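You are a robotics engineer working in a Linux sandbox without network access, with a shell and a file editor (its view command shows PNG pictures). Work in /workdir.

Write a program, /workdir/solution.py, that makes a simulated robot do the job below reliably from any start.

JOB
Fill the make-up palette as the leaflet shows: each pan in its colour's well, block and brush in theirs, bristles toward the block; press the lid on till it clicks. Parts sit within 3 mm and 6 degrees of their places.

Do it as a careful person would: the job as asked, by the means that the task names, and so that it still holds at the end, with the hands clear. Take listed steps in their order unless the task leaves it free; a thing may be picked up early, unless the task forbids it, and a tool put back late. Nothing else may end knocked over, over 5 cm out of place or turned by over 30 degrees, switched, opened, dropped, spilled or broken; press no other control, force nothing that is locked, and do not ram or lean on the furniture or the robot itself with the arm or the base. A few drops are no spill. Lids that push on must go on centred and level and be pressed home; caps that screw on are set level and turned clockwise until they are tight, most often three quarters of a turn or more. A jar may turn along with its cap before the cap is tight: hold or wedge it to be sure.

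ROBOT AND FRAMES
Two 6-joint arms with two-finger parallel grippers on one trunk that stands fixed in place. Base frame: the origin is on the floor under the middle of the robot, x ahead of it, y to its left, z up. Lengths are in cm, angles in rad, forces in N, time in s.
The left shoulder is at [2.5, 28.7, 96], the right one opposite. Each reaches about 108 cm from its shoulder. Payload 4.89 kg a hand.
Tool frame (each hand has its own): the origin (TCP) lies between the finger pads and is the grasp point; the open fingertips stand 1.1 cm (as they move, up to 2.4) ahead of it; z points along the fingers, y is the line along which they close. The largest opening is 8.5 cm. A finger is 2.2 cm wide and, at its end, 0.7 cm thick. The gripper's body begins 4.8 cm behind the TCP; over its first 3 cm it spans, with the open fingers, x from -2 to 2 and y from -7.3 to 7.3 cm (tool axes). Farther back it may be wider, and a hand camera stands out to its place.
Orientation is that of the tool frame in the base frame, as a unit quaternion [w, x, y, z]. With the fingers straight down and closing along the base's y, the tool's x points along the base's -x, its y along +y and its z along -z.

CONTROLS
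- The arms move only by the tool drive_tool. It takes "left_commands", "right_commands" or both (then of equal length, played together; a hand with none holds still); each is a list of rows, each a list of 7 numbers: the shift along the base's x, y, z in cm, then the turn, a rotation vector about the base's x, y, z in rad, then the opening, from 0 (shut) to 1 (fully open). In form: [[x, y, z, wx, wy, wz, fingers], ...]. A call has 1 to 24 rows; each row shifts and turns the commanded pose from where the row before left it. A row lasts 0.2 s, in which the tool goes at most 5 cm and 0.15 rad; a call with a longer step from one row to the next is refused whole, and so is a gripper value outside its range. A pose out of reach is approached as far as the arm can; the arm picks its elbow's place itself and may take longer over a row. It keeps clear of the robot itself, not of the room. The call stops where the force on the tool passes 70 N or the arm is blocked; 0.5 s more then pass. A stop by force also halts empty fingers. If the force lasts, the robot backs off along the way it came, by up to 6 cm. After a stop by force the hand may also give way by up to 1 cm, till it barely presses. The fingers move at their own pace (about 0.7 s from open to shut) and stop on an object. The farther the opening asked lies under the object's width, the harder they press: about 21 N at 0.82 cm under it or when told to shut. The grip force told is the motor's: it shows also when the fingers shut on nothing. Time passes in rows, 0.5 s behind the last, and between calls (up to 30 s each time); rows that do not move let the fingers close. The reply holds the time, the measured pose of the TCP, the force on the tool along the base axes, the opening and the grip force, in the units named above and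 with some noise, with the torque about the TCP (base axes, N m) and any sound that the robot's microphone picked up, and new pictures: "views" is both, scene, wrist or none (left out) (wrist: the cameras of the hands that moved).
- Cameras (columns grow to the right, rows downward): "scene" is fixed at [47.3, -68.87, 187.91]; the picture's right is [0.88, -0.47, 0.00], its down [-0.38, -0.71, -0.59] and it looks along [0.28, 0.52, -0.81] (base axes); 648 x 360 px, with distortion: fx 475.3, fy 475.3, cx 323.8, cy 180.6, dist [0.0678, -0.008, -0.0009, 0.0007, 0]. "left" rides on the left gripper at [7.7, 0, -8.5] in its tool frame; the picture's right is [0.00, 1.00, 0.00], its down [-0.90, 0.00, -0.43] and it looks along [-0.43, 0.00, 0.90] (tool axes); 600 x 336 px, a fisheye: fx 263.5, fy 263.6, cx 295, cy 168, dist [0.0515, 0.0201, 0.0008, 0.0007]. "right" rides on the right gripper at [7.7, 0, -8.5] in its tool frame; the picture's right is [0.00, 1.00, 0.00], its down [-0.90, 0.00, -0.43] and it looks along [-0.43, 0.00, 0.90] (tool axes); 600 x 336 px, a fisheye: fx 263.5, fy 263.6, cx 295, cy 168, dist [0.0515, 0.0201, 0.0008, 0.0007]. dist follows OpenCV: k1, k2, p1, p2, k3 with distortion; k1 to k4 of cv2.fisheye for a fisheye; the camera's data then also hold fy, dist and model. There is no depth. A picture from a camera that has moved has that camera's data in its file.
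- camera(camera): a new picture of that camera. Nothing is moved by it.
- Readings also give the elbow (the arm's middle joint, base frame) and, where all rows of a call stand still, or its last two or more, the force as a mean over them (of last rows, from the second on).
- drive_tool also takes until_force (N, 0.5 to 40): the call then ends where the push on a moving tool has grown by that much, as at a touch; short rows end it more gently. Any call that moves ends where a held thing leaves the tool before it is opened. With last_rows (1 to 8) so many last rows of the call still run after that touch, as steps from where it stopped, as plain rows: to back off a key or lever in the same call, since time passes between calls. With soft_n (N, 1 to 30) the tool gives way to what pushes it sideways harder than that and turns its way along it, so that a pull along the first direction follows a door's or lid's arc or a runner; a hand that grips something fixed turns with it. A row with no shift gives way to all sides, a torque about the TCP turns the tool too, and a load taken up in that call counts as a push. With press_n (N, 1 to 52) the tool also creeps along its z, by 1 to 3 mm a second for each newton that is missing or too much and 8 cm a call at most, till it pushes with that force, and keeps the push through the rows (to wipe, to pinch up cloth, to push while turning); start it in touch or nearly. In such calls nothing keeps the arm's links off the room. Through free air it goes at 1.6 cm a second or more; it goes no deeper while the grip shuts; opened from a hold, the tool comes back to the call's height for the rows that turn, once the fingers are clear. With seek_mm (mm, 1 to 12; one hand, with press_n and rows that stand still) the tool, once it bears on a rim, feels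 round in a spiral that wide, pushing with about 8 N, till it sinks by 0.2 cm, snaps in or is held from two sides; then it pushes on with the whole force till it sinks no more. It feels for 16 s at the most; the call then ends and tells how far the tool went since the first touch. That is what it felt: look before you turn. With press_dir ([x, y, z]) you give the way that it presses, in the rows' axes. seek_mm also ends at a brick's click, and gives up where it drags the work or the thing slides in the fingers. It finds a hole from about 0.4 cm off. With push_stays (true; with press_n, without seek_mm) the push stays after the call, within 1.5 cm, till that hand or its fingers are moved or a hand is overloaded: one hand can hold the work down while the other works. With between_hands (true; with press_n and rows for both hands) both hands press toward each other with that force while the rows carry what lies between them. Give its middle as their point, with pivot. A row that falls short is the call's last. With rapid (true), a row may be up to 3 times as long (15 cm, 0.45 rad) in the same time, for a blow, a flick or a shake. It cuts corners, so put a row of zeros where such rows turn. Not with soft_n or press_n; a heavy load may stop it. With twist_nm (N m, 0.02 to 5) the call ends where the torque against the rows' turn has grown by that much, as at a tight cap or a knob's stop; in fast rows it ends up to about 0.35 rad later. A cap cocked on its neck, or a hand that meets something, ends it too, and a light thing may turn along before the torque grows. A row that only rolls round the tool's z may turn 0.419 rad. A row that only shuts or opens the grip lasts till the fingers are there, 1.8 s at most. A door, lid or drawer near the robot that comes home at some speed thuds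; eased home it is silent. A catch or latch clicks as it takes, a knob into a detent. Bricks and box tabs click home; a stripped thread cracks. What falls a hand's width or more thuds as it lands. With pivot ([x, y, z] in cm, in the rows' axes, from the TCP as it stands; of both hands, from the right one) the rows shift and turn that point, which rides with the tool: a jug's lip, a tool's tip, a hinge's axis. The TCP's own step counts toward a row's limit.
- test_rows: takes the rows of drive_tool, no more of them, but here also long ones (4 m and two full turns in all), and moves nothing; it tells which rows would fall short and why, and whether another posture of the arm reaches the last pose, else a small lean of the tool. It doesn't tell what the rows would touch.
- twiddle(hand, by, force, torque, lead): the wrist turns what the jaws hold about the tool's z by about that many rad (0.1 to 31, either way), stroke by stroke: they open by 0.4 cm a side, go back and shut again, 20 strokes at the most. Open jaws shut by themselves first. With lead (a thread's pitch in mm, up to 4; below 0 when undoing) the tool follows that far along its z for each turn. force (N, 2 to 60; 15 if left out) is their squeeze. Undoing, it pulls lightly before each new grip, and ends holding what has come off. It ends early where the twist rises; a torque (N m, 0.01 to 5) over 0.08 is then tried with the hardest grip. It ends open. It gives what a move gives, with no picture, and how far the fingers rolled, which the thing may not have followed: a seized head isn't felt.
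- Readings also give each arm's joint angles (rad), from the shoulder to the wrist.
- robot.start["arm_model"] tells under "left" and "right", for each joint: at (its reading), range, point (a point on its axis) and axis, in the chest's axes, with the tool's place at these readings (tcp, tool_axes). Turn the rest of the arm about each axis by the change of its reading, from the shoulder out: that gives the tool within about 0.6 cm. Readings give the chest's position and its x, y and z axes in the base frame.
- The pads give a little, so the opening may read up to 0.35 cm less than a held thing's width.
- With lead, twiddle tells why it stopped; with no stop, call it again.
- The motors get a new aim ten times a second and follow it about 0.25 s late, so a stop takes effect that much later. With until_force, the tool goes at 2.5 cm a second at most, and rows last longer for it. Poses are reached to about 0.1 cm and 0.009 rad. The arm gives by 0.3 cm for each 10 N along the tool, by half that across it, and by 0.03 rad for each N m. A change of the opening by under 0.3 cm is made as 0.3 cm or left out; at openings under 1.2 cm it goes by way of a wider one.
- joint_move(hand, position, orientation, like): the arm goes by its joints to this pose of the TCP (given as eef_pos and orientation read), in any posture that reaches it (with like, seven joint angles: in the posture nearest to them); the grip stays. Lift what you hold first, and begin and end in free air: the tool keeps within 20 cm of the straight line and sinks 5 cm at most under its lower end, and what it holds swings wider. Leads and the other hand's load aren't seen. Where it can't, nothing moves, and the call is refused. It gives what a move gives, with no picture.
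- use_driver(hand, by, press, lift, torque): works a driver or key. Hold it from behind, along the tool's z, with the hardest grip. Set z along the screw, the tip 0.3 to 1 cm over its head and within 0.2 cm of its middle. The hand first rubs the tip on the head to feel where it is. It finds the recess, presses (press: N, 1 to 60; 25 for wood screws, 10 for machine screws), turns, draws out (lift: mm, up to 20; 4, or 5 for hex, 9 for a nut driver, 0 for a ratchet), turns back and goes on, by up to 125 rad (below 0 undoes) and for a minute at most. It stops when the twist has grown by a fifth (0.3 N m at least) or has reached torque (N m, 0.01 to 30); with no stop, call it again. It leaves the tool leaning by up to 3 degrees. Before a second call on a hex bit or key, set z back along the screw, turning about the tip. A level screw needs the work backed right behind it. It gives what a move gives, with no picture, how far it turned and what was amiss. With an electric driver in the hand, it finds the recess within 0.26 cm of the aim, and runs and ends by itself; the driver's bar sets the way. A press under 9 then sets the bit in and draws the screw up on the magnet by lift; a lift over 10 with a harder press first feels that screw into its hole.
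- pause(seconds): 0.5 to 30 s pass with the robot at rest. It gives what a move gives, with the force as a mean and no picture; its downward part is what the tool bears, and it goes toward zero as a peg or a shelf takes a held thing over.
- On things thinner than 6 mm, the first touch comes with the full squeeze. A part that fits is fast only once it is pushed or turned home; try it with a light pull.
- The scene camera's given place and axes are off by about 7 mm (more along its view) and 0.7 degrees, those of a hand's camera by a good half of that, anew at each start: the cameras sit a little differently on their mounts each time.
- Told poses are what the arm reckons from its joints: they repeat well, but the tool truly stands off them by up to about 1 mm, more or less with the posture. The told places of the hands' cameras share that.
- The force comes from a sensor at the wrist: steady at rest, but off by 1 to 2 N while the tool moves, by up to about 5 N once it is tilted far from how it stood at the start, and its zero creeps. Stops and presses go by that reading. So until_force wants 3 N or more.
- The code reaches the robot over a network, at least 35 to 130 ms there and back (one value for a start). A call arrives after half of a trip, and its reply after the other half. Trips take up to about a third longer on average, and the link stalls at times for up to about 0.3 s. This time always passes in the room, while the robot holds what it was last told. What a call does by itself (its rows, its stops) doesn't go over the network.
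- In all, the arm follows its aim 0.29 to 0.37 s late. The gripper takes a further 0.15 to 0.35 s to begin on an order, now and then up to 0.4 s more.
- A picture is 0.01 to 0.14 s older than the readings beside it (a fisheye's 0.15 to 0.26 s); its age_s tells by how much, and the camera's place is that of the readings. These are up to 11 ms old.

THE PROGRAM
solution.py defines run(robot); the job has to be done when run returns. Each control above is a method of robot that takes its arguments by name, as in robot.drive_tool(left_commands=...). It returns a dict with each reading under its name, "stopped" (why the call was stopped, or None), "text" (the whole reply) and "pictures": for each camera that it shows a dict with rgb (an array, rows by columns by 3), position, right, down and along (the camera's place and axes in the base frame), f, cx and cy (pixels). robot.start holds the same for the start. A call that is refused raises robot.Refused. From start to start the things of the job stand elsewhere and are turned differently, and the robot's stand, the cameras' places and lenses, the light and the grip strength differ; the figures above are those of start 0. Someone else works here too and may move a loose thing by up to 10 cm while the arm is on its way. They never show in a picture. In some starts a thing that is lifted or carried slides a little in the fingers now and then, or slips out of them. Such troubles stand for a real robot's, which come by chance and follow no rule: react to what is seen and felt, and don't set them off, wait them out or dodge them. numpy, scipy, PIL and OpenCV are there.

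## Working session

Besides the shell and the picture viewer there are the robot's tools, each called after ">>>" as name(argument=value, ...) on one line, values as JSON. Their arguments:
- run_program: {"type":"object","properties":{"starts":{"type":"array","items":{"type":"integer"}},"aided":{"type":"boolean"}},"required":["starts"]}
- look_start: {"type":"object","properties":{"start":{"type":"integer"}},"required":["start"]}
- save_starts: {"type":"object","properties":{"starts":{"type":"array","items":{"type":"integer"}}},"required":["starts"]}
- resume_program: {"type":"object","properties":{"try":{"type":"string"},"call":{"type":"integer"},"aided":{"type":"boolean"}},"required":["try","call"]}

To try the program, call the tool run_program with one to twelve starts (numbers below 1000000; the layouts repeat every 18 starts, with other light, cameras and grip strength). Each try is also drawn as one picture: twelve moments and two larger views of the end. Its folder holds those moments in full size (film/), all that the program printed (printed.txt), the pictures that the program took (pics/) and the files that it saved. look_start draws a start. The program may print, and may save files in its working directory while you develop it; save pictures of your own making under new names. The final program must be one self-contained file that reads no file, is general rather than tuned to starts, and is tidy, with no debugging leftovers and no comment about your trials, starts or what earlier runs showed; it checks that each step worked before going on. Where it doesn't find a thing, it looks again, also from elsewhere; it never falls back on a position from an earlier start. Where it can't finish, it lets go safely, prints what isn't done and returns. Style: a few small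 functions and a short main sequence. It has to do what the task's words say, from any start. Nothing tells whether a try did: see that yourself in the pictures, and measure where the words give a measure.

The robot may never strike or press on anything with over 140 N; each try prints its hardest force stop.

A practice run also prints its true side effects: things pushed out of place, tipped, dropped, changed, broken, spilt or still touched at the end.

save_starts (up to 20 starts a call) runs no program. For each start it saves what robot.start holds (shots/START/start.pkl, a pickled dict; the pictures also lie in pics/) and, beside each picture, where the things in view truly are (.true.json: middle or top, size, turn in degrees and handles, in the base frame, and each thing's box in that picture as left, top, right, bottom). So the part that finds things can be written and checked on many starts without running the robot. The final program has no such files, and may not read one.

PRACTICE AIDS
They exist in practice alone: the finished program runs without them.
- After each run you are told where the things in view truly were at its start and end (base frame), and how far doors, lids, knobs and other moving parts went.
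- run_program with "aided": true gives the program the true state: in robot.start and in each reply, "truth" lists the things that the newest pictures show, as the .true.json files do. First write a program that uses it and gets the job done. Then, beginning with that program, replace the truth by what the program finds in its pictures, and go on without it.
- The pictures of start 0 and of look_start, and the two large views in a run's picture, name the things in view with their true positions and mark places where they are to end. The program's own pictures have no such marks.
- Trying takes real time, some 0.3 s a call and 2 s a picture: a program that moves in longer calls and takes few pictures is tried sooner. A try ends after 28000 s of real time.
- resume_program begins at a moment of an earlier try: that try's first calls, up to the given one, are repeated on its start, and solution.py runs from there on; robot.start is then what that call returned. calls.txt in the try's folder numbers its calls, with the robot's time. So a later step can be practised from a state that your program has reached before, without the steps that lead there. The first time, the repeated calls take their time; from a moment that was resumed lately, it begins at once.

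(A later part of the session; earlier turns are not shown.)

```bash
cd /workdir; cat src/c_scene.py src/d_arm.py
```

```text
# ---------------------------------------------------------------- the table top

class Scene:
    """Where each thing was last seen, and what is already in its place."""

    def __init__(self):
        self.height, self.poses, self.sightings, self.seated = USUAL_TABLE, {}, {}, set()
        self.spots = np.zeros((0, 3))  # bare places on the table
        self.traces = {}  # for each thing that a hand went for: the places where it may have been left
        self.toppled = {}  # for things that aren't upright: the shape they now have
        self.askew = set()  # things that were found lying across others

    def shape(self, name):
        return self.toppled.get(name, name)

    def seat(self, name):
        return self.poses['case'] @ flat(*SEAT[name])

    def missing(self):
        return [name for name in PARTS if name not in self.seated]

    def on_case(self, name):
        """Whether a thing lies on the case, wholly or in part, without being in its place."""
        under = grid(*np.array(SIZE[name][:2]) / 2, 0.5)
        loose = name in self.poses and name not in self.seated
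        return loose and self.within(apply(self.poses[name], under), ['case'], -0.2).any()

    def roof(self):
        """A height that nothing but the leaflet stands above."""
        lid = self.poses.get('lid', flat(0, 0, self.height))
        return apply(lid, grid(12, 7.5, 1.5) + (0, 0, HANDLE_TOP))[..., 2].max()

    def off_seat(self, name, pose):
        """How far (cm) and by what angle a pose is from the thing's place."""
        offset = inverse(self.seat(name)) @ pose
        return np.linalg.norm(offset[:3, 3]), max(abs(wrap(yaw_of(offset), SAME_AFTER[name])), lean_of(offset))

    def within(self, points, names, margin=0.0):
        hit = np.zeros(points.shape[:-1], bool)
        for name in self.poses.keys() & names:
            local = apply(inverse(self.poses[name]), points)
            if name == 'leaflet':
                hit |= (local[..., 0] > 0.5) & (np.abs(local[..., 1]) < LEAFLET_HALF_WIDTH + 0.3 * local[..., 0] - 1)
            else:
                hit |= outside(local, np.array(SIZE[name]) / 2) < margin
        return hit

    def support(self, point):
        """The height of what a part lies on there."""
        for names, rise in ((TRAYS, TRAY_FLOOR), (['lid'], SIZE['lid'][2])):
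            if self.within(point, names):
                return self.height + rise
        return self.height

    def model(self, name, load=()):
        """A thing's edges without those that the seated parts, the trays' walls or the hand's load hide."""
        if name == 'case':
            parts = [(self.seat(part), np.add(SIZE[part], 0.1)) for part in self.seated - {'lid'}]
            plate = unhidden(case_model(self.seated), parts + list(load))
            return plate if self.missing() else lambda view, pose: plate(view, pose) + seated_pans(view, pose)
        walls = [(self.poses[tray] @ flat(*place, 0), size)
                 for tray in self.poses.keys() & TRAYS for place, size in WALLS]
        return unhidden(MODEL[name], walls) if name == 'brush' else MODEL[name]

    def obstacles(self, name, points):
        """How far points are from one thing. Heights are better known than places, so they count more."""
        pose = self.seat(name) if name in self.seated else self.poses[name]
        local = apply(inverse(pose), points)
        if name == 'leaflet':
            front = local[:, 2] * np.tan(np.radians(LEAFLET_LEAN)) - local[:, 0]
            return np.maximum(front, np.abs(local[:, 1]) - LEAFLET_HALF_WIDTH) - 0.3

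        def box(half, top, centre=(0, 0)):
            return np.maximum(outside(local, half, centre), 3 * (local[:, 2] - top))

        half, top = np.array(SIZE[name]) / 2, SIZE[name][2]
        if name in TRAYS:
            rim = outside(local, half - 1.5) - 1.5
            wall = np.maximum(np.abs(rim + TRAY_WALL / 2) - TRAY_WALL / 2, 3 * (local[:, 2] - top))
            return np.minimum(wall, box(half, TRAY_FLOOR - 0.1))
        if name == 'case':
            return np.min([box(half, top - 0.15)] + [box(PEG_HALF, PEG_TOP, peg) for peg in PEGS], axis=0)
        if name == 'lid':
            return np.minimum(box(half, top), box(HANDLE_HALF, HANDLE_TOP))
        if name == 'brush':
            return box((BRISTLE_TIP / 2 + half[0] / 2, half[1]), top, (BRISTLE_TIP / 2 - half[0] / 2, 0))
        return box(half, top)

    def clearance(self, points, but=None):
        """The least distance from points to the table or to anything on it, except one thing."""
        gaps = [self.obstacles(name, points).min() for name in self.poses if name != but]
        return min(gaps + [3 * (points[:, 2].min() - self.height + 0.1)])

    def find_fixtures(self, views):
        """The leaflet, the trays and the bare spots of table where a thing can be put down."""
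        case = self.poses['case'][:3, 3]

        def area(shift, half, height, step=0.25):
            points = plane(case + (*shift, 0), half, self.height + height, step)
            return points, self.within(points, ['case'], 0.3)

        self.keep('leaflet', *search_leaflet(views, *area((12, 0), (14, 45), 0)), least=0.25)
        for name, side in zip(TRAYS, (1, -1)):
            score, pose = search_tray(views, *area((-3, 28 * side), (30, 27), 1))
            self.keep(name, score, fit(views, pose, tray_model, (0.8, 0.4, 0.2))[0], least=0.4)
        points, _ = area((-10, 0), (24, 45), 0, 1)
        bare = np.any([(np.abs(warmth(view.colours(points)) - 1.05) < 0.45) & view.sees(points) for view in views], 0)
        self.spots = points[::2, ::2][minimum_filter(bare, 11, mode='constant')[::2, ::2]]

    def keep(self, name, score, pose, least):
        log('keep', name, f'{score:.2f}', pstr(pose), terr(name, pose))  # dev
        if score >= least:
            self.poses[name] = pose
        return score >= least

    def find_lid(self, views):
        """Tells whether one of the views shows the lid lying flat on the table."""
        for view in views:
            (_, _, pose), = candidates([view], view.spot(self.height), (20, 29), ['lid'], self.off_table)
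            pose, share = fit([view], pose, lid_model, (1, 0.5, 0.3, 0.15))
            if self.keep('lid', share, pose, least=0.7):
                return True
        return False

    def off_table(self, points):
        return self.within(points, ['leaflet', 'case'])

    def fallen_fits(self, views, centre, shape):
        """Search about a point at all heights and leans. Gives the poses that fit the views, each with its share."""
        def skip(points):
            low = points[0, 0, 2] < self.height + 2.7
            return self.within(points, ['leaflet']) | self.within(points, self.seated, -0.8) & low

        least, enough, doubt = (0.1, 0.5, UNROLLED) if shape == 'brush' else (0.2, 0.68, SPACE)
        reaches = (1.2, 0.8) * (shape == 'lid') + (0.6, 0.4, 0.2, 0.1)
        sightings = [sighting for rise in np.arange(0, 2.9, 0.4)
                     for sighting in candidates(views, (*centre[:2], self.height + rise), (11, 11), [shape], skip)]
        for _, score, guess in sorted(sightings, key=lambda sighting: -sighting[1])[:8]:
            for start in leanings(shape, guess) if score > least else ():
                pose, share = fit(views, start, MODEL[shape], reaches, doubt)
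                if share > enough and self.believable(shape, pose, views):
                    yield share, pose

    def find_fallen(self, views, centre, name):
        """Note how a thing lies near a point, upright or not. Tells whether it was found."""
        shapes = [name] + TUMBLED if name in PANS else [name]
        fits = [(share + 0.3 * (shape == UPTURNED and name in LIKE_METAL), shape, pose)
                for shape in shapes for share, pose in self.fallen_fits(views, centre, shape)]
        for share, shape, pose in sorted(fits, key=lambda f: -f[0])[:1] + [f for k in {f[1] for f in fits} for f in [max((g for g in fits if g[1] == k), key=lambda g: g[0])] if len({f[1] for f in fits}) > 1]: log(' fallen', name, shape, f'{share:.2f}', pstr(pose), terr(name, pose @ flat(0, 0, SIZE[shape][2] / 2 - SIZE[name][2] / 2)))  # dev
        if not fits:
            return False
        _, shape, pose = max(fits, key=lambda result: result[0])
        for other in self.missing() + [name]:
            if other == name or other in self.poses and distance(self.poses[other], pose) < 1:
                self.forget(other)
        easier_turned = pose[2, 0] < 0 if lean_of(pose) > 12 else pose[0, 0] > 0
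        self.poses[shape] = pose @ flat(0, 0, 0, 180 * (shape == STANDING and easier_turned))
        if shape != name:
            self.toppled[name] = shape
        if lean_of(pose) > 12 or self.on_case(shape):
            self.askew.add(shape)
        return True

    def believable(self, shape, pose, views):
        """Whether a thing can lie like this, and the views have its colours there."""
        top = apply(pose, (0, 0, SIZE[shape][2]))
        lowest = self.height + SIZE[shape][2] + WELL_FLOOR * self.within(top, ['case'], -0.8) - 0.35
        if top[2] < lowest or lean_of(pose) > 48 or shape == 'lid':
            return top[2] > lowest and lean_of(pose) < 48
        showing = [view for view in views if view.sees(top) and shows(view, pose, shape)]
        return len(showing) >= 2 and (shape not in TUMBLED or shiny(showing, pose, shape))

    def rest(self, name, view, pose):
        """Slide a pose along the line of sight until the part lies on what is beneath it."""
        point = apply(pose, (0, 0, mark(name)))
        ray = (view.eye() - point) / (view.eye() - point)[2]
        return flat(*ray * (self.support(point) - pose[2, 3])) @ pose

    def find_parts(self, views, half, names):
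        """Note where the views show these parts, up to `half` from their middles. Gives the scores of those shown."""
        sighted = {name: [] for name in names}
        for view in views:
            centre = view.spot(self.height + TRAY_FLOOR / 2)
            for name, score, pose in candidates([view], centre, half, names, self.off_table):
                if score > 0.15:
                    pose, share = self.refit(name, view, self.rest(name, view, pose))
                    known = name in self.poses and distance(pose, self.poses[name]) < 1.5
                    score *= share * plainness(view, pose, name) * (0.3 if wooden(view, pose, name) else 1)
                    sighted[name].append((score + 0.15 * known, view, pose))
        found = {}
        for name, sightings in sighted.items():
            score, _, pose = max(sightings, key=lambda sighting: sighting[0], default=(0, 0, 0))
            if score > (0.35 if name in self.poses or name == 'white' else 0.2):
                self.note(name, pose, [view for _, view, other in sightings if distance(other, pose) < 1.5])
                found[name] = score
            log(' part', name, f'{score:.2f}', *((pstr(self.poses[name]), terr(name, self.poses[name])) if name in found else ('-',)))  # dev
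            DEV['score'] = {**DEV.get('score', {}), name: score}  # dev
        return found

    def refit(self, name, view, pose, load=()):
        """The better of two fits: one that looks far for the edges and one that doesn't stray to a neighbour's."""
        model = self.model(name, load)
        return max((fit([view], pose, model, reaches) for reaches in ((0.8, 0.4, 0.2, 0.1), (0.35, 0.2, 0.1))),
                   key=lambda result: result[1])

    def follow(self, name, view, load=()):
        """Refit a thing to a picture. Tells whether it is still about where it was."""
        pose, share = self.refit(name, view, self.poses[name], load)
        log(' follow', name, f'{share:.2f}', mstr(inverse(self.poses[name]) @ pose), terr(name, pose))  # dev
        found = share > {'lid': 0.55, 'brush': 0.4}.get(name, 0.7) and (name not in PARTS or shows(view, pose, name))
        if found:
            self.poses[name] = pose
        return found

    def sits(self, name, views):
        """Whether pictures show a part in its place. Where a pale part's edges aren't clear, what was felt counts."""
        doubt = LEVEL if len(views) == 1 else UNROLLED if name == 'brush' else SPACE
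        pose, share = fit(views, self.seat(name), MODEL[name], (0.4, 0.2, 0.1), doubt)
        off, angle = self.off_seat(name, pose)
        log(' sits', name, f'{share:.2f} {off:.2f} {angle:.1f}', [int(shows(v, self.seat(name), name)) for v in views], mstr(inverse(self.seat(name)) @ pose), terr(name, self.seat(name)))  # dev
        close = off < {'block': 0.5, 'brush': 0.25}.get(name, 0.33) and angle < 6.5
        placed = close if share > 0.6 else name in self.seated - {'brush'}
        return placed and any(shows(view, self.seat(name), name) for view in views)

    def note(self, name, pose, views):
        """Fit a part to these views and to earlier ones; two of them tell whether it lies flat."""
        earlier = self.sightings.get(name, []) if name in self.poses and distance(pose, self.poses[name]) < 1.5 else []
        self.sightings[name] = (earlier + views)[-3:]
        self.poses[name] = pose
        if len(self.sightings[name]) > 1:
            free, share = fit(self.sightings[name], pose, MODEL[name], (0.6, 0.4, 0.2, 0.1), SPACE)
            otherwise = lean_of(free) > 12 or abs(free[2, 3] - pose[2, 3]) > 1
            if share > 0.8 and name != 'brush' and otherwise and free[2, 3] > self.height - 0.3:
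                self.poses[name] = free

    def forget(self, name):
        for key in (name, self.toppled.pop(name, name)):
            self.poses.pop(key, None)
            self.sightings.pop(key, None)
            self.seated.discard(key)
            self.askew.discard(key)


def plainness(view, pose, name):
    """The share of a pan's or the block's top that has one colour, shading aside; an empty well has a dot in it."""
    if name == 'brush':
        return float(shows(view, pose, name))
    if name in PANS and colour_name(face_colour(view, pose, name)) != name:
        return 0
    points = grid(*0.36 * np.array(SIZE[name][:2]), 0.1).reshape(-1, 3) + (0, 0, SIZE[name][2])
    face = np.log(view.colours(apply(pose, points)))
    face -= points @ np.linalg.lstsq(points, face, rcond=None)[0]
    return np.mean(np.abs(face - np.median(face, axis=0)).max(-1) < 0.33) ** 2


def wooden(view, pose, name):
    """Whether what looks like the beige pan or the block is bare table, which is a little greener."""
    red, green, blue = face_colour(view, pose, name)
    return name in ('beige', 'block') and green ** 2 > 1.16 * red * blue


def shiny(views, pose, name):
    """Whether a top is bare metal, which is bright from above and dull from aside."""
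    shades = [face_colour(view, pose, name).mean() for view in views]
    return max(shades) > 1.38 * min(shades)


def shows(view, pose, name):
    """Whether a picture has the part's colours at this pose; for the brush, a dark handle and a golden ferrule."""
    if name == 'brush':
        handle = view.colours(apply(pose, grid(2, 0.45, 0.15) + (0, 0, 0.9)))
        ferrule = view.colours(apply(pose, grid(0.6, 0, 0.1) + (3.3, 0, 0.8)))
        dark = np.percentile(handle.mean(-1), 15) < 0.55 and np.median(warmth(handle)) < 0.7
        return dark and warmth(ferrule).max() > 1.3
    return plainness(view, pose, name) > 0.62 and likeness(face_colour(view, pose, name), name) > 0.08
# ------------------------------------------------------------------- the arms

DOWN = turn('y', 180)
FULL_OPENING = 8.52
HEADROOM = 1.25


class Trouble(Exception):
    """A step didn't work as meant."""


def tool_axes(yaw, tilt, roll=0):
    """Fingers down; tilted, they point along `yaw` and the camera sinks."""
    return turn('ZYX', (yaw, -tilt, roll)) @ DOWN


@cache
def hand_points(gap):
    """Points on the fingers, the knuckles, the body and the camera, in the tool frame."""
    tip, sides = tip_length(gap), (-1, 1)
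    fingers = [(x, side * (gap / 2 + share * thick), tip - back)
               for back, thick in ((0, 0.7), (0.4, 0.8), (0.8, 0.9), (1.4, 1.1), (3, 1.7), (4.5, 3.2))
               for x in np.linspace(-1.1, 1.1, 5) for share in (0, 0.5, 1) for side in sides]
    knuckles = [(2 * x, side * (6.35 + 0.11 * gap), z) for x in sides for side in sides for z in (-5.5, -7.8)]
    body = [(4.2 * np.cos(a), 4.2 * np.sin(a), z) for a in np.arange(8) * np.pi / 4 for z in (-7, -14, -22)]
    camera = [(x, y, -7.3) for x in (6, 9.5) for y in (-2, 0, 2)]
    return np.array(fingers + knuckles + body + camera)


def raised(pose, by):
    return flat(0, 0, by) @ pose


class Arm:
    def __init__(self, robot, side, scene):
        self.robot, self.side, self.scene = robot, side, scene
        self.reading, self.opening, self.partner = robot.start, 1.0, None
        self.mount, self.white, self.clicked = np.eye(4), 200, False
        self.camera = inverse(self.pose()) @ View(robot.start['pictures'][side]).told
        model = robot.start['arm_model'][side]
        points, axes = np.array(model['point']), np.array(model['axis'])

        def link(one, other, axis):
            return np.linalg.norm(np.cross(points[one] - points[other], axes[axis]))

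        self.shoulder = points[0] + robot.start['chest position']
        self.span, self.wrist = link(3, 1, 1) + link(4, 3, 1), link(5, 6, 6)
        self.offset, self.hand = (points[5] - points[0]) @ axes[1], abs((model['tcp'] - points[5]) @ axes[6])
        self.outward = 1 if side == 'left' else -1

    def home(self):
        return frame((48, 42 * self.outward, self.scene.height + 22), DOWN)

    def pose(self):
        w, x, y, z = self.reading[self.side + '_orientation']
        return frame(self.reading[self.side + '_eef_pos'], Rotation.from_quat((x, y, z, w)).as_matrix())

    def gap(self):
        return self.reading[self.side + '_finger_gap']

    def holds(self, width):
        return width - 0.7 < self.gap() < width + 0.25 and self.reading[self.side + '_finger_force'] > 1

    def heading(self, pose):
        x, y, _ = pose[:3, 3] - self.hand * pose[:3, 2] - self.shoulder
        return np.degrees(np.arctan2(y, x) - np.arcsin(self.offset / max(np.hypot(x, y), 20)))

    def reaches(self, pose):
        """Whether the arm gets there without stretching out fully, winding up its wrist or meeting the parked hand."""
        heading, back = self.heading(pose), pose @ flat(0, 0, -self.hand)
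        elbow_axis = np.array([-np.sin(np.radians(heading)), np.cos(np.radians(heading)), 0])
        wrist = np.cross(pose[:3, 2], elbow_axis)
        arm = back[:3, 3] - self.wrist * wrist / np.linalg.norm(wrist) - self.offset * elbow_axis - self.shoulder
        winding = abs(wrap(yaw_of(pose @ frame(axes=DOWN)) - heading))
        return np.linalg.norm(arm) < self.span - 1.3 and winding < 150 and distance(back, self.partner.home()) > 24

    def angles(self, pose):
        """Yaw, tilt and roll, with the yaw counted the way that the wrist winds."""
        yaw, pitch, roll = Rotation.from_matrix(pose[:3, :3] @ DOWN).as_euler('ZYX', degrees=True)
        return np.array([self.heading(pose) + wrap(yaw - self.heading(pose)), -pitch, roll])

    def line(self, start, end, step=4.5):
        """Poses from one to another, a row apart."""
        first, last = (np.r_[pose[:3, 3], self.angles(pose)] for pose in (start, end))
        count = int(max(np.linalg.norm((last - first)[:3]) / step, np.linalg.norm((last - first)[3:]) / 7.5)) + 1
        return [frame(row[:3], tool_axes(*row[3:])) for row in np.linspace(first, last, count + 1)[1:]]

    def drive(self, poses, rest=0, picture=False, **options):
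        """Go through poses, a row each, then stand for `rest` rows. Gives why it stopped early, or None."""
        rows = []
        for before, after in zip([self.pose()] + poses, poses):
            spin = Rotation.from_matrix(after[:3, :3] @ before[:3, :3].T).as_rotvec()
            rows.append([*(after - before)[:3, 3].tolist(), *spin.tolist(), self.opening])
        rows += [[0, 0, 0, 0, 0, 0, self.opening]] * rest
        for first in range(0, len(rows), 24):
            if picture and first + 24 >= len(rows):
                options['views'] = 'wrist'
            try:
                self.reading = self.robot.drive_tool(**{self.side + '_commands': rows[first:first + 24]}, **options)
            except self.robot.Refused as refusal:
                raise Trouble(f'the {self.side} hand refused a move: {refusal}') from refusal
            self.clicked |= any(sound in str(self.reading.get('heard')) for sound in ('click', 'snap'))
            if self.reading['stopped']:
                return self.reading['stopped']

    def set_gap(self, gap):
        self.opening = float(min(gap / FULL_OPENING, 1))
        self.drive([], rest=1)

    def view(self):
        return View(self.reading['pictures'][self.side], self.mount, self.white, self.pose(), self.gap())

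    def lifted(self, pose, height):
        """The pose, raised if need be until the hand is that far above all things."""
        lowest = apply(pose, hand_points(self.gap()))[:, 2].min()
        return raised(pose, max(self.scene.roof() + height - lowest, 0))

    def route(self, goal, height):
        """Up, across and down; nearer to the robot where the leaflet is in the way."""
        start, hand = self.pose(), hand_points(max(self.gap(), self.opening * FULL_OPENING))
        ends = [self.lifted(pose, height) for pose in (start, goal)]
        for back in (0, 6, 12, 18):
            corners = [start, ends[0]] + [flat(-back, 0, 0) @ pose for pose in ends] + [ends[1], goal]
            poses = [pose for one, other in zip(corners, corners[1:]) if not np.allclose(one, other)
                     for pose in self.line(one, other)]
            points = np.vstack([apply(pose, hand) for pose in poses + [goal]])
            clear = 'leaflet' not in self.scene.poses or self.scene.obstacles('leaflet', points).min() > 0
            if clear and all(self.reaches(pose) for pose in poses[1:-1]):
                break
        return poses

    def go(self, goal, height=HEADROOM, picture=False):
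        self.partner.park()
        return self.travel(goal, height, picture)

    def travel(self, goal, height=HEADROOM, picture=False):
        """Go to a pose over everything on the table and check that the hand got there."""
        for _ in range(2):
            stopped = self.drive(self.route(goal, height), rest=3 * picture, picture=picture)
            if stopped:
                raise Trouble(f'the {self.side} hand was stopped: {stopped}')
            error = inverse(goal) @ self.pose()
            if np.linalg.norm(error[:3, 3]) < 0.5 and np.linalg.norm(error[:3, :3] - np.eye(3)) < 0.06:
                return self.view() if picture else None
            log('short', self.side, mstr(error), self.angles(goal).round(), goal[:3, 3].round(1))  # dev
        raise Trouble(f'the {self.side} hand fell short')

    def vantage(self, point, away, yaw=0, tilt=0):
        """A free pose from which the camera looks at a point, as near to this yaw and tilt as there is."""
        hand = hand_points(FULL_OPENING)
        choices = itertools.product(range(-60, 61, 15), range(0, 50, 5), (0, 3, 6, 10))
        for swing, more, farther in sorted(choices, key=lambda choice: abs(choice[0]) / 2 + choice[1] + 2 * choice[2]):
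            axes = tool_axes(yaw + swing, tilt + more)
            pose = frame(point - axes @ apply(self.camera, (0, 0, away + farther)), axes)
            points = apply(pose, hand)
            if self.reaches(pose) and points[:, 2].min() > self.scene.height + 4.2 and self.scene.clearance(points) > 1:
                return pose
        raise Trouble(f'the {self.side} hand has no view of {np.round(point[:2])}')

    def look(self, point, away, yaw=0, tilt=0):
        self.opening = 1.0
        return self.go(self.vantage(np.asarray(point), away, yaw, tilt), picture=True)

    def park(self):
        if distance(self.pose(), self.home()) > 3:
            self.travel(self.home())

    def lower(self, goal, force, step):
        """Move slowly to a pose. Tells whether the hand met something first."""
        return bool(self.drive(self.line(self.pose(), goal, step), until_force=force))

    def rub(self, over, inner, outer):
        """From a touch, press lightly and go round a spiral about a pose, so that a held thing finds its opening."""
        centre = raised(over, self.pose()[2, 3] - over[2, 3] - 0.12)
        radii = np.sqrt(np.linspace(inner ** 2, outer ** 2, round(440 * (outer ** 2 - inner ** 2)) + 2))
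        self.drive([centre] + [frame(turn('z', 4500 * r)[:, 0] * r) @ centre for r in radii] + [centre])
```

```bash
cd /workdir; cat src/f_steps.py
```

```text
# ---------------------------------------------------------------------- looking

def middle(pose):
    return pose[:3, 3].copy()


def locate_case(robot, arm):
    """Find the case from afar, then from close by."""
    scene = arm.scene
    table = plane((85, 5), (30, 45), scene.height + PLATE_TOP, 0.3)
    score, pose = search_case(View(robot.camera(camera='scene')['pictures']['scene']), table, range(-180, 180, 3))
    for centre in [middle(pose)] * int(score > 0.45) + [(80, y, scene.height) for y in (10, -10, 30)]:
        view = arm.look(centre, 26)
        score, pose = search_case(view, plane(centre, (26, 26), scene.height + PLATE_TOP, 0.25), range(-180, 180, 3))
        pose, share = fit([view], pose, case_model(), (0.8, 0.5, 0.3, 0.2), SPACE)
        log('case', f'{score:.2f} {share:.2f}', pstr(pose), terr('case', pose))  # dev
        if share > 0.7:
            scene.poses['case'] = flat(*middle(pose), yaw_of(pose))
            scene.height = pose[2, 3]
            return
    raise Trouble('the case is not to be seen')


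def feel_height(arms):
    """Touch the case's plate between its wells, which tells the table's height."""
    scene = arms[0].scene
    spot = apply(scene.poses['case'], (-2.8, 2.2 * np.sign(np.sin(np.radians(yaw_of(scene.poses['case'])))), PLATE_TOP))
    for arm, grip in itertools.product(arms, make_grips(0, (0, 0), 0, 0, 0)):
        high, low = (raised(flat(*spot) @ grip.tool, by) for by in (3, -2.5))
        if arm.reaches(high) and arm.reaches(low):
            arm.opening = 0.0
            arm.go(high)
            felt = arm.lower(low, 4, 0.15)
            arm.drive([], rest=2)
            height = apply(arm.pose(), hand_points(0))[:, 2].min() - PLATE_TOP
            log('height', height, scene.height, arm.side, arm.angles(low).round(), arm.reading[arm.side + '_contact_force'])  # dev
            arm.drive([raised(arm.pose(), 3)])
            if felt and height < scene.height + 2.5:
                scene.height = scene.poses['case'][2, 3] = height
                return
            break
    raise Trouble('the case was not felt where it was seen')


def overlook(arm, closely=False):
    """Pictures of this arm's side of the table."""
    near = ((8, 20), (8, 35), (-3, 36), (-16, 35), (-16, 20), (-3, 20)) if closely else ()
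    views = []
    for ahead, aside in ((-12, 27), (5, 27)) + near:
        with suppress(Trouble):
            point = middle(arm.scene.poses['case']) + (ahead, aside * arm.outward, 0)
            views.append(arm.look(point, *((18, 0, 15) if (ahead, aside) in near else (27,))))
    return views


def tune_camera(arm):
    """Learn how the hand's camera sits, and the colour of the light, from far and near pictures of the empty case."""
    scene, views, close = arm.scene, overlook(arm), []
    for yaw, tilt in ((-50, 0), (0, 25), (50, 0), (25, 15), (-25, 15), (0, 0)):
        close.append(arm.look(middle(scene.poses['case']), 20, yaw * arm.outward, tilt))
        if len(close) >= 3:
            mount, case, agreeing = calibrate(views + close, scene.poses['case'])
            log('mount', arm.side, mstr(mount), pstr(case), terr('case', case), len(agreeing))  # dev
            if len(agreeing) >= 4 and close[-1] in agreeing:
                arm.mount, scene.poses['case'] = mount, case
                arm.white = plate_colour([view for view in close if view in agreeing], case)
                return
    raise Trouble(f'the {arm.side} camera could not be tuned')


def set_up(robot, arms):
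    """Measure the table and the cameras against the case; begin anew if the case is moved meanwhile."""
    for _ in range(5):
        try:
            locate_case(robot, arms[0])
            feel_height(arms)
            for arm in arms:
                tune_camera(arm)
            return
        except Trouble as trouble:
            print(f'Once more: {trouble}.')
            log('TROUBLE', trouble)  # dev
    raise Trouble('the table could not be measured')


def find_case(arm):
    """Look at the case from above, and around for it if it has been moved. Gives the last view."""
    scene, last = arm.scene, arm.scene.poses['case']
    for ahead, aside in ((0, 0), (-15, 0), (-5, 15), (-5, -15), (0, 0)):
        view = arm.look(middle(scene.poses['case']), 22)
        if scene.follow('case', view):
            return view
        centre = middle(last) + (ahead, aside, 0)
        around = plane(centre, (28, 28), scene.height + PLATE_TOP, 0.25)
        score, pose = search_case(arm.look(centre, 30), around, yaw_of(last) + np.arange(-60, 61, 2))
        log('case', f'{score:.2f}', pstr(pose), terr('case', pose))  # dev
        if score > 0.3:
            scene.poses['case'] = pose
    raise Trouble('the case is not to be seen')


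def circle_case(arm):
    """Pictures of the case from three sides, matched to each other."""
    scene = arm.scene
    views = [find_case(arm)]
    case = scene.poses['case']
    for yaw in (-50, 50):
        view = arm.look(middle(case), 22, yaw, 10)
        if not scene.follow('case', view):
            raise Trouble('the case is not where it was')
        view.mount = inverse(view.told) @ case @ inverse(scene.poses['case']) @ view.told @ view.mount
        views.append(view)
        scene.poses['case'] = case
    return views


def look_closely(arms, name):
    """Search for a thing from five sides, where a hand may have left it."""
    scene = arms[0].scene
    for trace in scene.traces.get(name, ()):
        point, views = np.r_[trace[:2], scene.height + 2], []
        arm = min(arms, key=lambda arm: np.linalg.norm(arm.shoulder - point))
        for yaw, tilt in ((-75, 0), (-35, 28), (0, -15), (35, 28), (75, 0)):
            with suppress(Trouble):
                views.append(arm.look(point, 21, yaw, tilt))
        if len(views) > 1 and scene.find_fallen(views, point, name):
            scene.traces[name] = [middle(scene.poses[scene.shape(name)])]
            return


def survey(arms, closely):
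    """Look over the whole table anew: which parts sit in the case, and where everything else lies."""
    scene = arms[0].scene
    around = circle_case(arms[0])
    views = [arms[0].look(middle(scene.poses['case']) - (17, 0, 0), 27)] + around
    views += overlook(arms[0], closely) + overlook(arms[1], closely)
    scene.find_fixtures(views)
    if not scene.find_lid(views):
        look_closely(arms, 'lid')
    if not scene.on_case('lid'):
        scene.seated = {name for name in PARTS if scene.sits(name, around)}
        for name in scene.missing():
            scene.forget(name)
        scores = scene.find_parts(views, (20, 29), scene.missing())
        for name in scene.missing():
            if closely or scores.get(name, 0) < 0.5 or name in LIKE_METAL:
                look_closely(arms, name)


# ------------------------------------------------------------ taking and placing

def nearest(name, pose, other):
    """Of the poses that look alike, the one most like another."""
    return min(variants(name, pose), key=lambda variant: np.abs(variant - other)[:3, :3].sum())


def aim(move):
    """Hover over the thing and look at it closely. Gives its pose, or None if the grip no longer fits."""
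    arm, name, grip, scene = move.arm, move.name, move.grip, move.arm.scene
    near = [other for other in scene.missing() if other in scene.poses.keys() - scene.askew
            and distance(scene.poses[other], move.source) < 6 and not scene.on_case(other)]

    def hover():
        arm.opening = min(grip.opening / FULL_OPENING, 1)
        return arm.go(raised(move.source @ grip.skew @ grip.tool, HOVER), picture=True)

    def seen(view):
        return name in scene.find_parts([view], (11, 11), near) or scene.follow(name, view) or name in scene.askew

    def room(source):
        return finger_room(scene, name, source @ grip.skew @ grip.tool, grip, grip.opening)

    if not seen(hover()):
        if not seen(arm.look(middle(move.source), 20)):
            raise Trouble(f'the {name} is not where it was')
        hover()
    source = nearest(name, scene.poses[name], move.source)
    change = np.abs(source - move.source)
    log(' aim', mstr(inverse(move.source) @ source), f'room {room(source):.2f}')  # dev
    fits = room(source) > min(room(move.source) - 0.1, 0.05)
    return source if fits and change.max() < 0.8 and change[:3, :3].max() < 0.2 else None


def take(move, source, banned):
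    """Go down round the thing and shut the fingers. Gives its pose in the tool's frame."""
    arm, grip = move.arm, move.grip
    tool = source @ grip.skew @ grip.tool
    arm.drive(arm.line(arm.pose(), raised(tool, 1.5), 1), rest=1)
    arm.lower(tool, 4, 0.25)
    log(' down', mstr(inverse(tool) @ arm.pose()), bool(arm.reading['stopped']), arm.reading[arm.side + '_contact_force'])  # dev
    if arm.pose()[2, 3] < tool[2, 3] + 0.25:
        if grip.deeper:  # close in above the tray's wall, so that it can't be pinched along with the thing
            arm.set_gap(grip.width + 0.1)
            log(' narrow', arm.gap(), arm.reading[arm.side + '_finger_force'], arm.reading[arm.side + '_contact_force'])  # dev
            arm.lower(raised(tool, -grip.deeper), 3, 0.08)
            log(' deeper', mstr(inverse(tool) @ arm.pose()), bool(arm.reading['stopped']), arm.reading[arm.side + '_contact_force'])  # dev
        arm.set_gap(grip.width - 0.9)
        log(' gap', arm.gap(), arm.reading[arm.side + '_finger_force'], arm.reading[arm.side + '_contact_force'])  # dev
        if arm.holds(grip.width):
            held = inverse(grip.tool)
            held[[0, 2], 3] = (inverse(arm.pose()) @ source @ grip.skew)[[0, 2], 3]
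            return held
        arm.set_gap(grip.opening)
    banned.append(tool)
    arm.drive([raised(arm.pose(), HOVER)])
    raise Trouble(f'the fingers did not get round the {move.name}')


def in_hand(view, name, held):
    """The thing's pose in the tool's frame; it may have slid along the pads or turned between them."""
    doubt = BY_ENDS if abs(held[1, 0]) > 0.7 else BY_SIDES * (1, 1, 8 if name == 'lid' else 1, 1, 1, 1)
    pose, share = fit([view], view.tool @ held, held_model(name), (0.5, 0.3, 0.15, 0.1), doubt)
    log(' held', f'{share:.2f}', mstr(inverse(view.tool @ held) @ pose), terr(name, pose), 'gap', view.gap)  # dev
    return inverse(view.tool) @ pose if share > 0.5 else held


def check_hold(move):
    if not move.arm.holds(move.grip.width):
        raise Trouble(f'the {move.name} slipped out')


def touch_down(move, tool, start=None):
    """Lower the held thing till it meets something. Gives how far above a pose of the tool that was."""
    arm = move.arm
    if start:
        arm.drive(arm.line(arm.pose(), raised(tool, start), 1), rest=1)
    check_hold(move)
    arm.lower(raised(tool, -1), 4, 0.12)
    log(' in', mstr(flat(*-tool[:3, 3]) @ arm.pose() @ frame(axes=tool[:3, :3].T)), bool(arm.reading['stopped']), arm.reading[arm.side + '_contact_force'])  # dev
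    check_hold(move)
    return arm.pose()[2, 3] - tool[2, 3]


def sink(move, tool):
    """Where the held thing rests on a rim, feel for the opening. Tells whether it is all the way down."""
    if move.arm.pose()[2, 3] - tool[2, 3] < RIM[move.name] - 0.28:
        return True
    for spiral in ((0.04, 0.2), (0.16, 0.35)):
        move.arm.rub(tool, *spiral)
        if touch_down(move, tool) < RIM[move.name] - 0.16:
            return True
    return False


def insert(move, view, target, held):
    """Lower the held thing into its place. Gives whether it went in, and how it is thought to hang.

    One picture can't tell a slide down the pads from one along them; the height of the first touch does.
    """
    name = move.name
    tool = target @ inverse(in_hand(view, name, held))
    short = touch_down(move, tool, RIM[name] + 0.7)
    slide = short - (0.05 if name == 'brush' and short < 0.6 else RIM[name])
    if 0.12 < slide < 0.6:
        held = inverse(view.tool) @ raised(view.tool @ held, -slide)
        tool = target @ inverse(in_hand(view, name, held))
        touch_down(move, tool, RIM[name] + 0.4)
    return sink(move, tool) and (name != 'lid' or press_home(move.arm, tool)), held


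def set_down(move, held):
    """Carry the thing over its target, look at both, and lower it. Gives the target."""
    arm, name, scene, target = move.arm, move.name, move.arm.scene, move.target
    for _ in range(3):
        sabotage(move, raised(target @ inverse(held), POISE))  # dev
        view = arm.go(raised(target @ inverse(held), POISE), HEADROOM + 1.5 * (name in ('lid', STANDING)), picture=True)
        check_hold(move)
        if not move.final:
            down = touch_down(move, target @ inverse(in_hand(view, name, held))) < (1.7 if name == 'brush' else 0.9)
        elif scene.follow('case', view, [(view.tool @ held, np.add(SIZE[name], 0.3))] * (name != 'lid')):
            target, arm.clicked = nearest(name, scene.seat(name), target), False
            down, held = insert(move, view, target, held)
        else:
            raise Trouble('the case is not where it was')
        if down:
            return target
    raise Trouble(f'the {name} does not go in')


def press_home(arm, tool):
    """Press the lid down till it clicks."""
    for force in (25, 38):
        arm.lower(raised(tool, -3.5), force, 0.17)
        log(' press', mstr(flat(*-tool[:3, 3]) @ arm.pose() @ frame(axes=tool[:3, :3].T)), arm.clicked, arm.reading[arm.side + '_contact_force'])  # dev
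        if arm.clicked:
            return True
    return False


def let_go(arm, grip):
    arm.set_gap(grip.width + 0.5)
    arm.drive(arm.line(arm.pose(), raised(arm.pose(), HOVER), 1.2), rest=3, picture=True)
    return arm.view()


def put_back(move, tool):
    """Lay what the hand still holds down where it was taken from, or else right below."""
    arm = move.arm
    if arm.holds(move.grip.width):
        with suppress(Trouble):
            arm.go(raised(tool, HOVER))
        arm.lower(raised(arm.pose(), -8), 4, 0.25)
    let_go(arm, move.grip)


def trail(start, end):
    """Where a thing that was lost on the way is likely to lie: somewhat behind the hand."""
    way = middle(end) - middle(start)
    shares = np.minimum(np.array([4.5, 12]) / (distance(start, end) + 0.1), 1)
    return [middle(end) - share * way for share in shares[:1 + (distance(start, end) > 8)]]


def carry(move, name, source, held):
    """Bring the held thing to its target and let go there; if that fails, put it back."""
    arm, scene, taken_at = move.arm, move.arm.scene, move.arm.pose()
    scene.forget(name)
    if name == 'brush' and 1.12 < arm.gap() < 1.3:
        scene.toppled[name] = name
        move = move._replace(target=source, final=False) if move.final else move
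    try:
        pose = set_down(move, held) @ inverse(move.grip.tip)
        view = let_go(arm, move.grip)
    except Trouble:
        put_back(move, taken_at)
        scene.poses[name], scene.traces[name] = source, trail(taken_at, arm.pose())
        raise
    scene.traces[name] = [middle(pose)]
    if move.name == UPTURNED:
        scene.toppled[name] = STANDING
        if DEV.pop('forget', 0): raise Trouble('test')  # dev
    if move.name != STANDING:
        scene.poses[scene.shape(name)] = pose
    if move.final:
        scene.seated.add(name)
        if name != 'lid' and not (scene.follow('case', view) and scene.sits(name, [view])):
            raise Trouble(f'the {name} does not sit in its place')


def shift(arms, name, banned):
    """Make the thing's next move: into its place, or to where it is easier to take."""
    scene = arms[0].scene
    if scene.shape(name) not in scene.poses:
        raise Trouble(f'the {name} is not to be seen')
    pretend(scene, name)  # dev
    move = plan(arms, name, banned)
    log('MOVE', name, move.name * (move.name != name), desc(move))  # dev
    scene.traces.setdefault(name, [middle(move.source)])
    source = aim(move)
    if source is not None:
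        carry(move, name, source, take(move, source, banned))


def next_thing(scene, failures):
    """First whatever has fallen on the case, uppermost first; then the leaflet's order. What keeps failing waits."""
    def urgency(name):
        shape = scene.shape(name)
        return failures[name] // 4, -scene.poses[shape][2, 3] if scene.on_case(shape) else 0

    if DEV.get('only'): return next((n for n in only(scene) if n not in scene.seated), 'done')  # dev
    return 'lid' if scene.on_case('lid') else min(scene.missing() or ['lid'], key=urgency)


def check_filled(arm):
    if DEV.get('only'): return  # dev
    views = circle_case(arm)
    amiss = [name for name in PARTS if not arm.scene.sits(name, views)]
    if amiss:
        raise Trouble(f'not in place: {", ".join(amiss)}')


def fill(arms):
    """Move one thing after another. After any trouble the whole table is looked over."""
    scene, banned, failures, troubled = arms[0].scene, defaultdict(list), Counter(), True
    for _ in range(120):
        name = next_thing(scene, failures)
        if 'lid' in scene.seated or failures[name] >= 8:
            return
        if name == 'done': return  # dev
        if sum(failures.values()) >= DEV.get('abort', 9): return log('NOTE abort')  # dev
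        try:
            if troubled or scene.shape(name) not in scene.poses:
                survey(arms, closely=bool(scene.sightings) and failures[name] % 2 == 0)
                name, troubled = next_thing(scene, failures), False
            elif name == 'lid' and not scene.on_case('lid'):
                check_filled(arms[0])
            shift(arms, name, banned[name])
        except Trouble as trouble:
            print(f'Once more: {trouble}.')
            log('TROUBLE', trouble)  # dev
            failures[name] += 1
            troubled = True


def run(robot):
    robot = Recorder(robot)  # dev
    scene = Scene()
    arms = [Arm(robot, side, scene) for side in ('left', 'right')]
    arms[0].partner, arms[1].partner = arms[1], arms[0]
    try:
        set_up(robot, arms)
        fill(arms)
    except Trouble as trouble:
        print(f'Stopped: {trouble}.')
    except Exception:  # dev
        log(traceback.format_exc()); print(traceback.format_exc())  # dev
    for arm in arms:
        with suppress(Trouble):
            arm.park()
    undone = [name for name in PARTS + ['lid'] if name not in scene.seated]
    print('Not in place: ' + ', '.join(undone) if undone else 'The palette is filled and shut.')
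```

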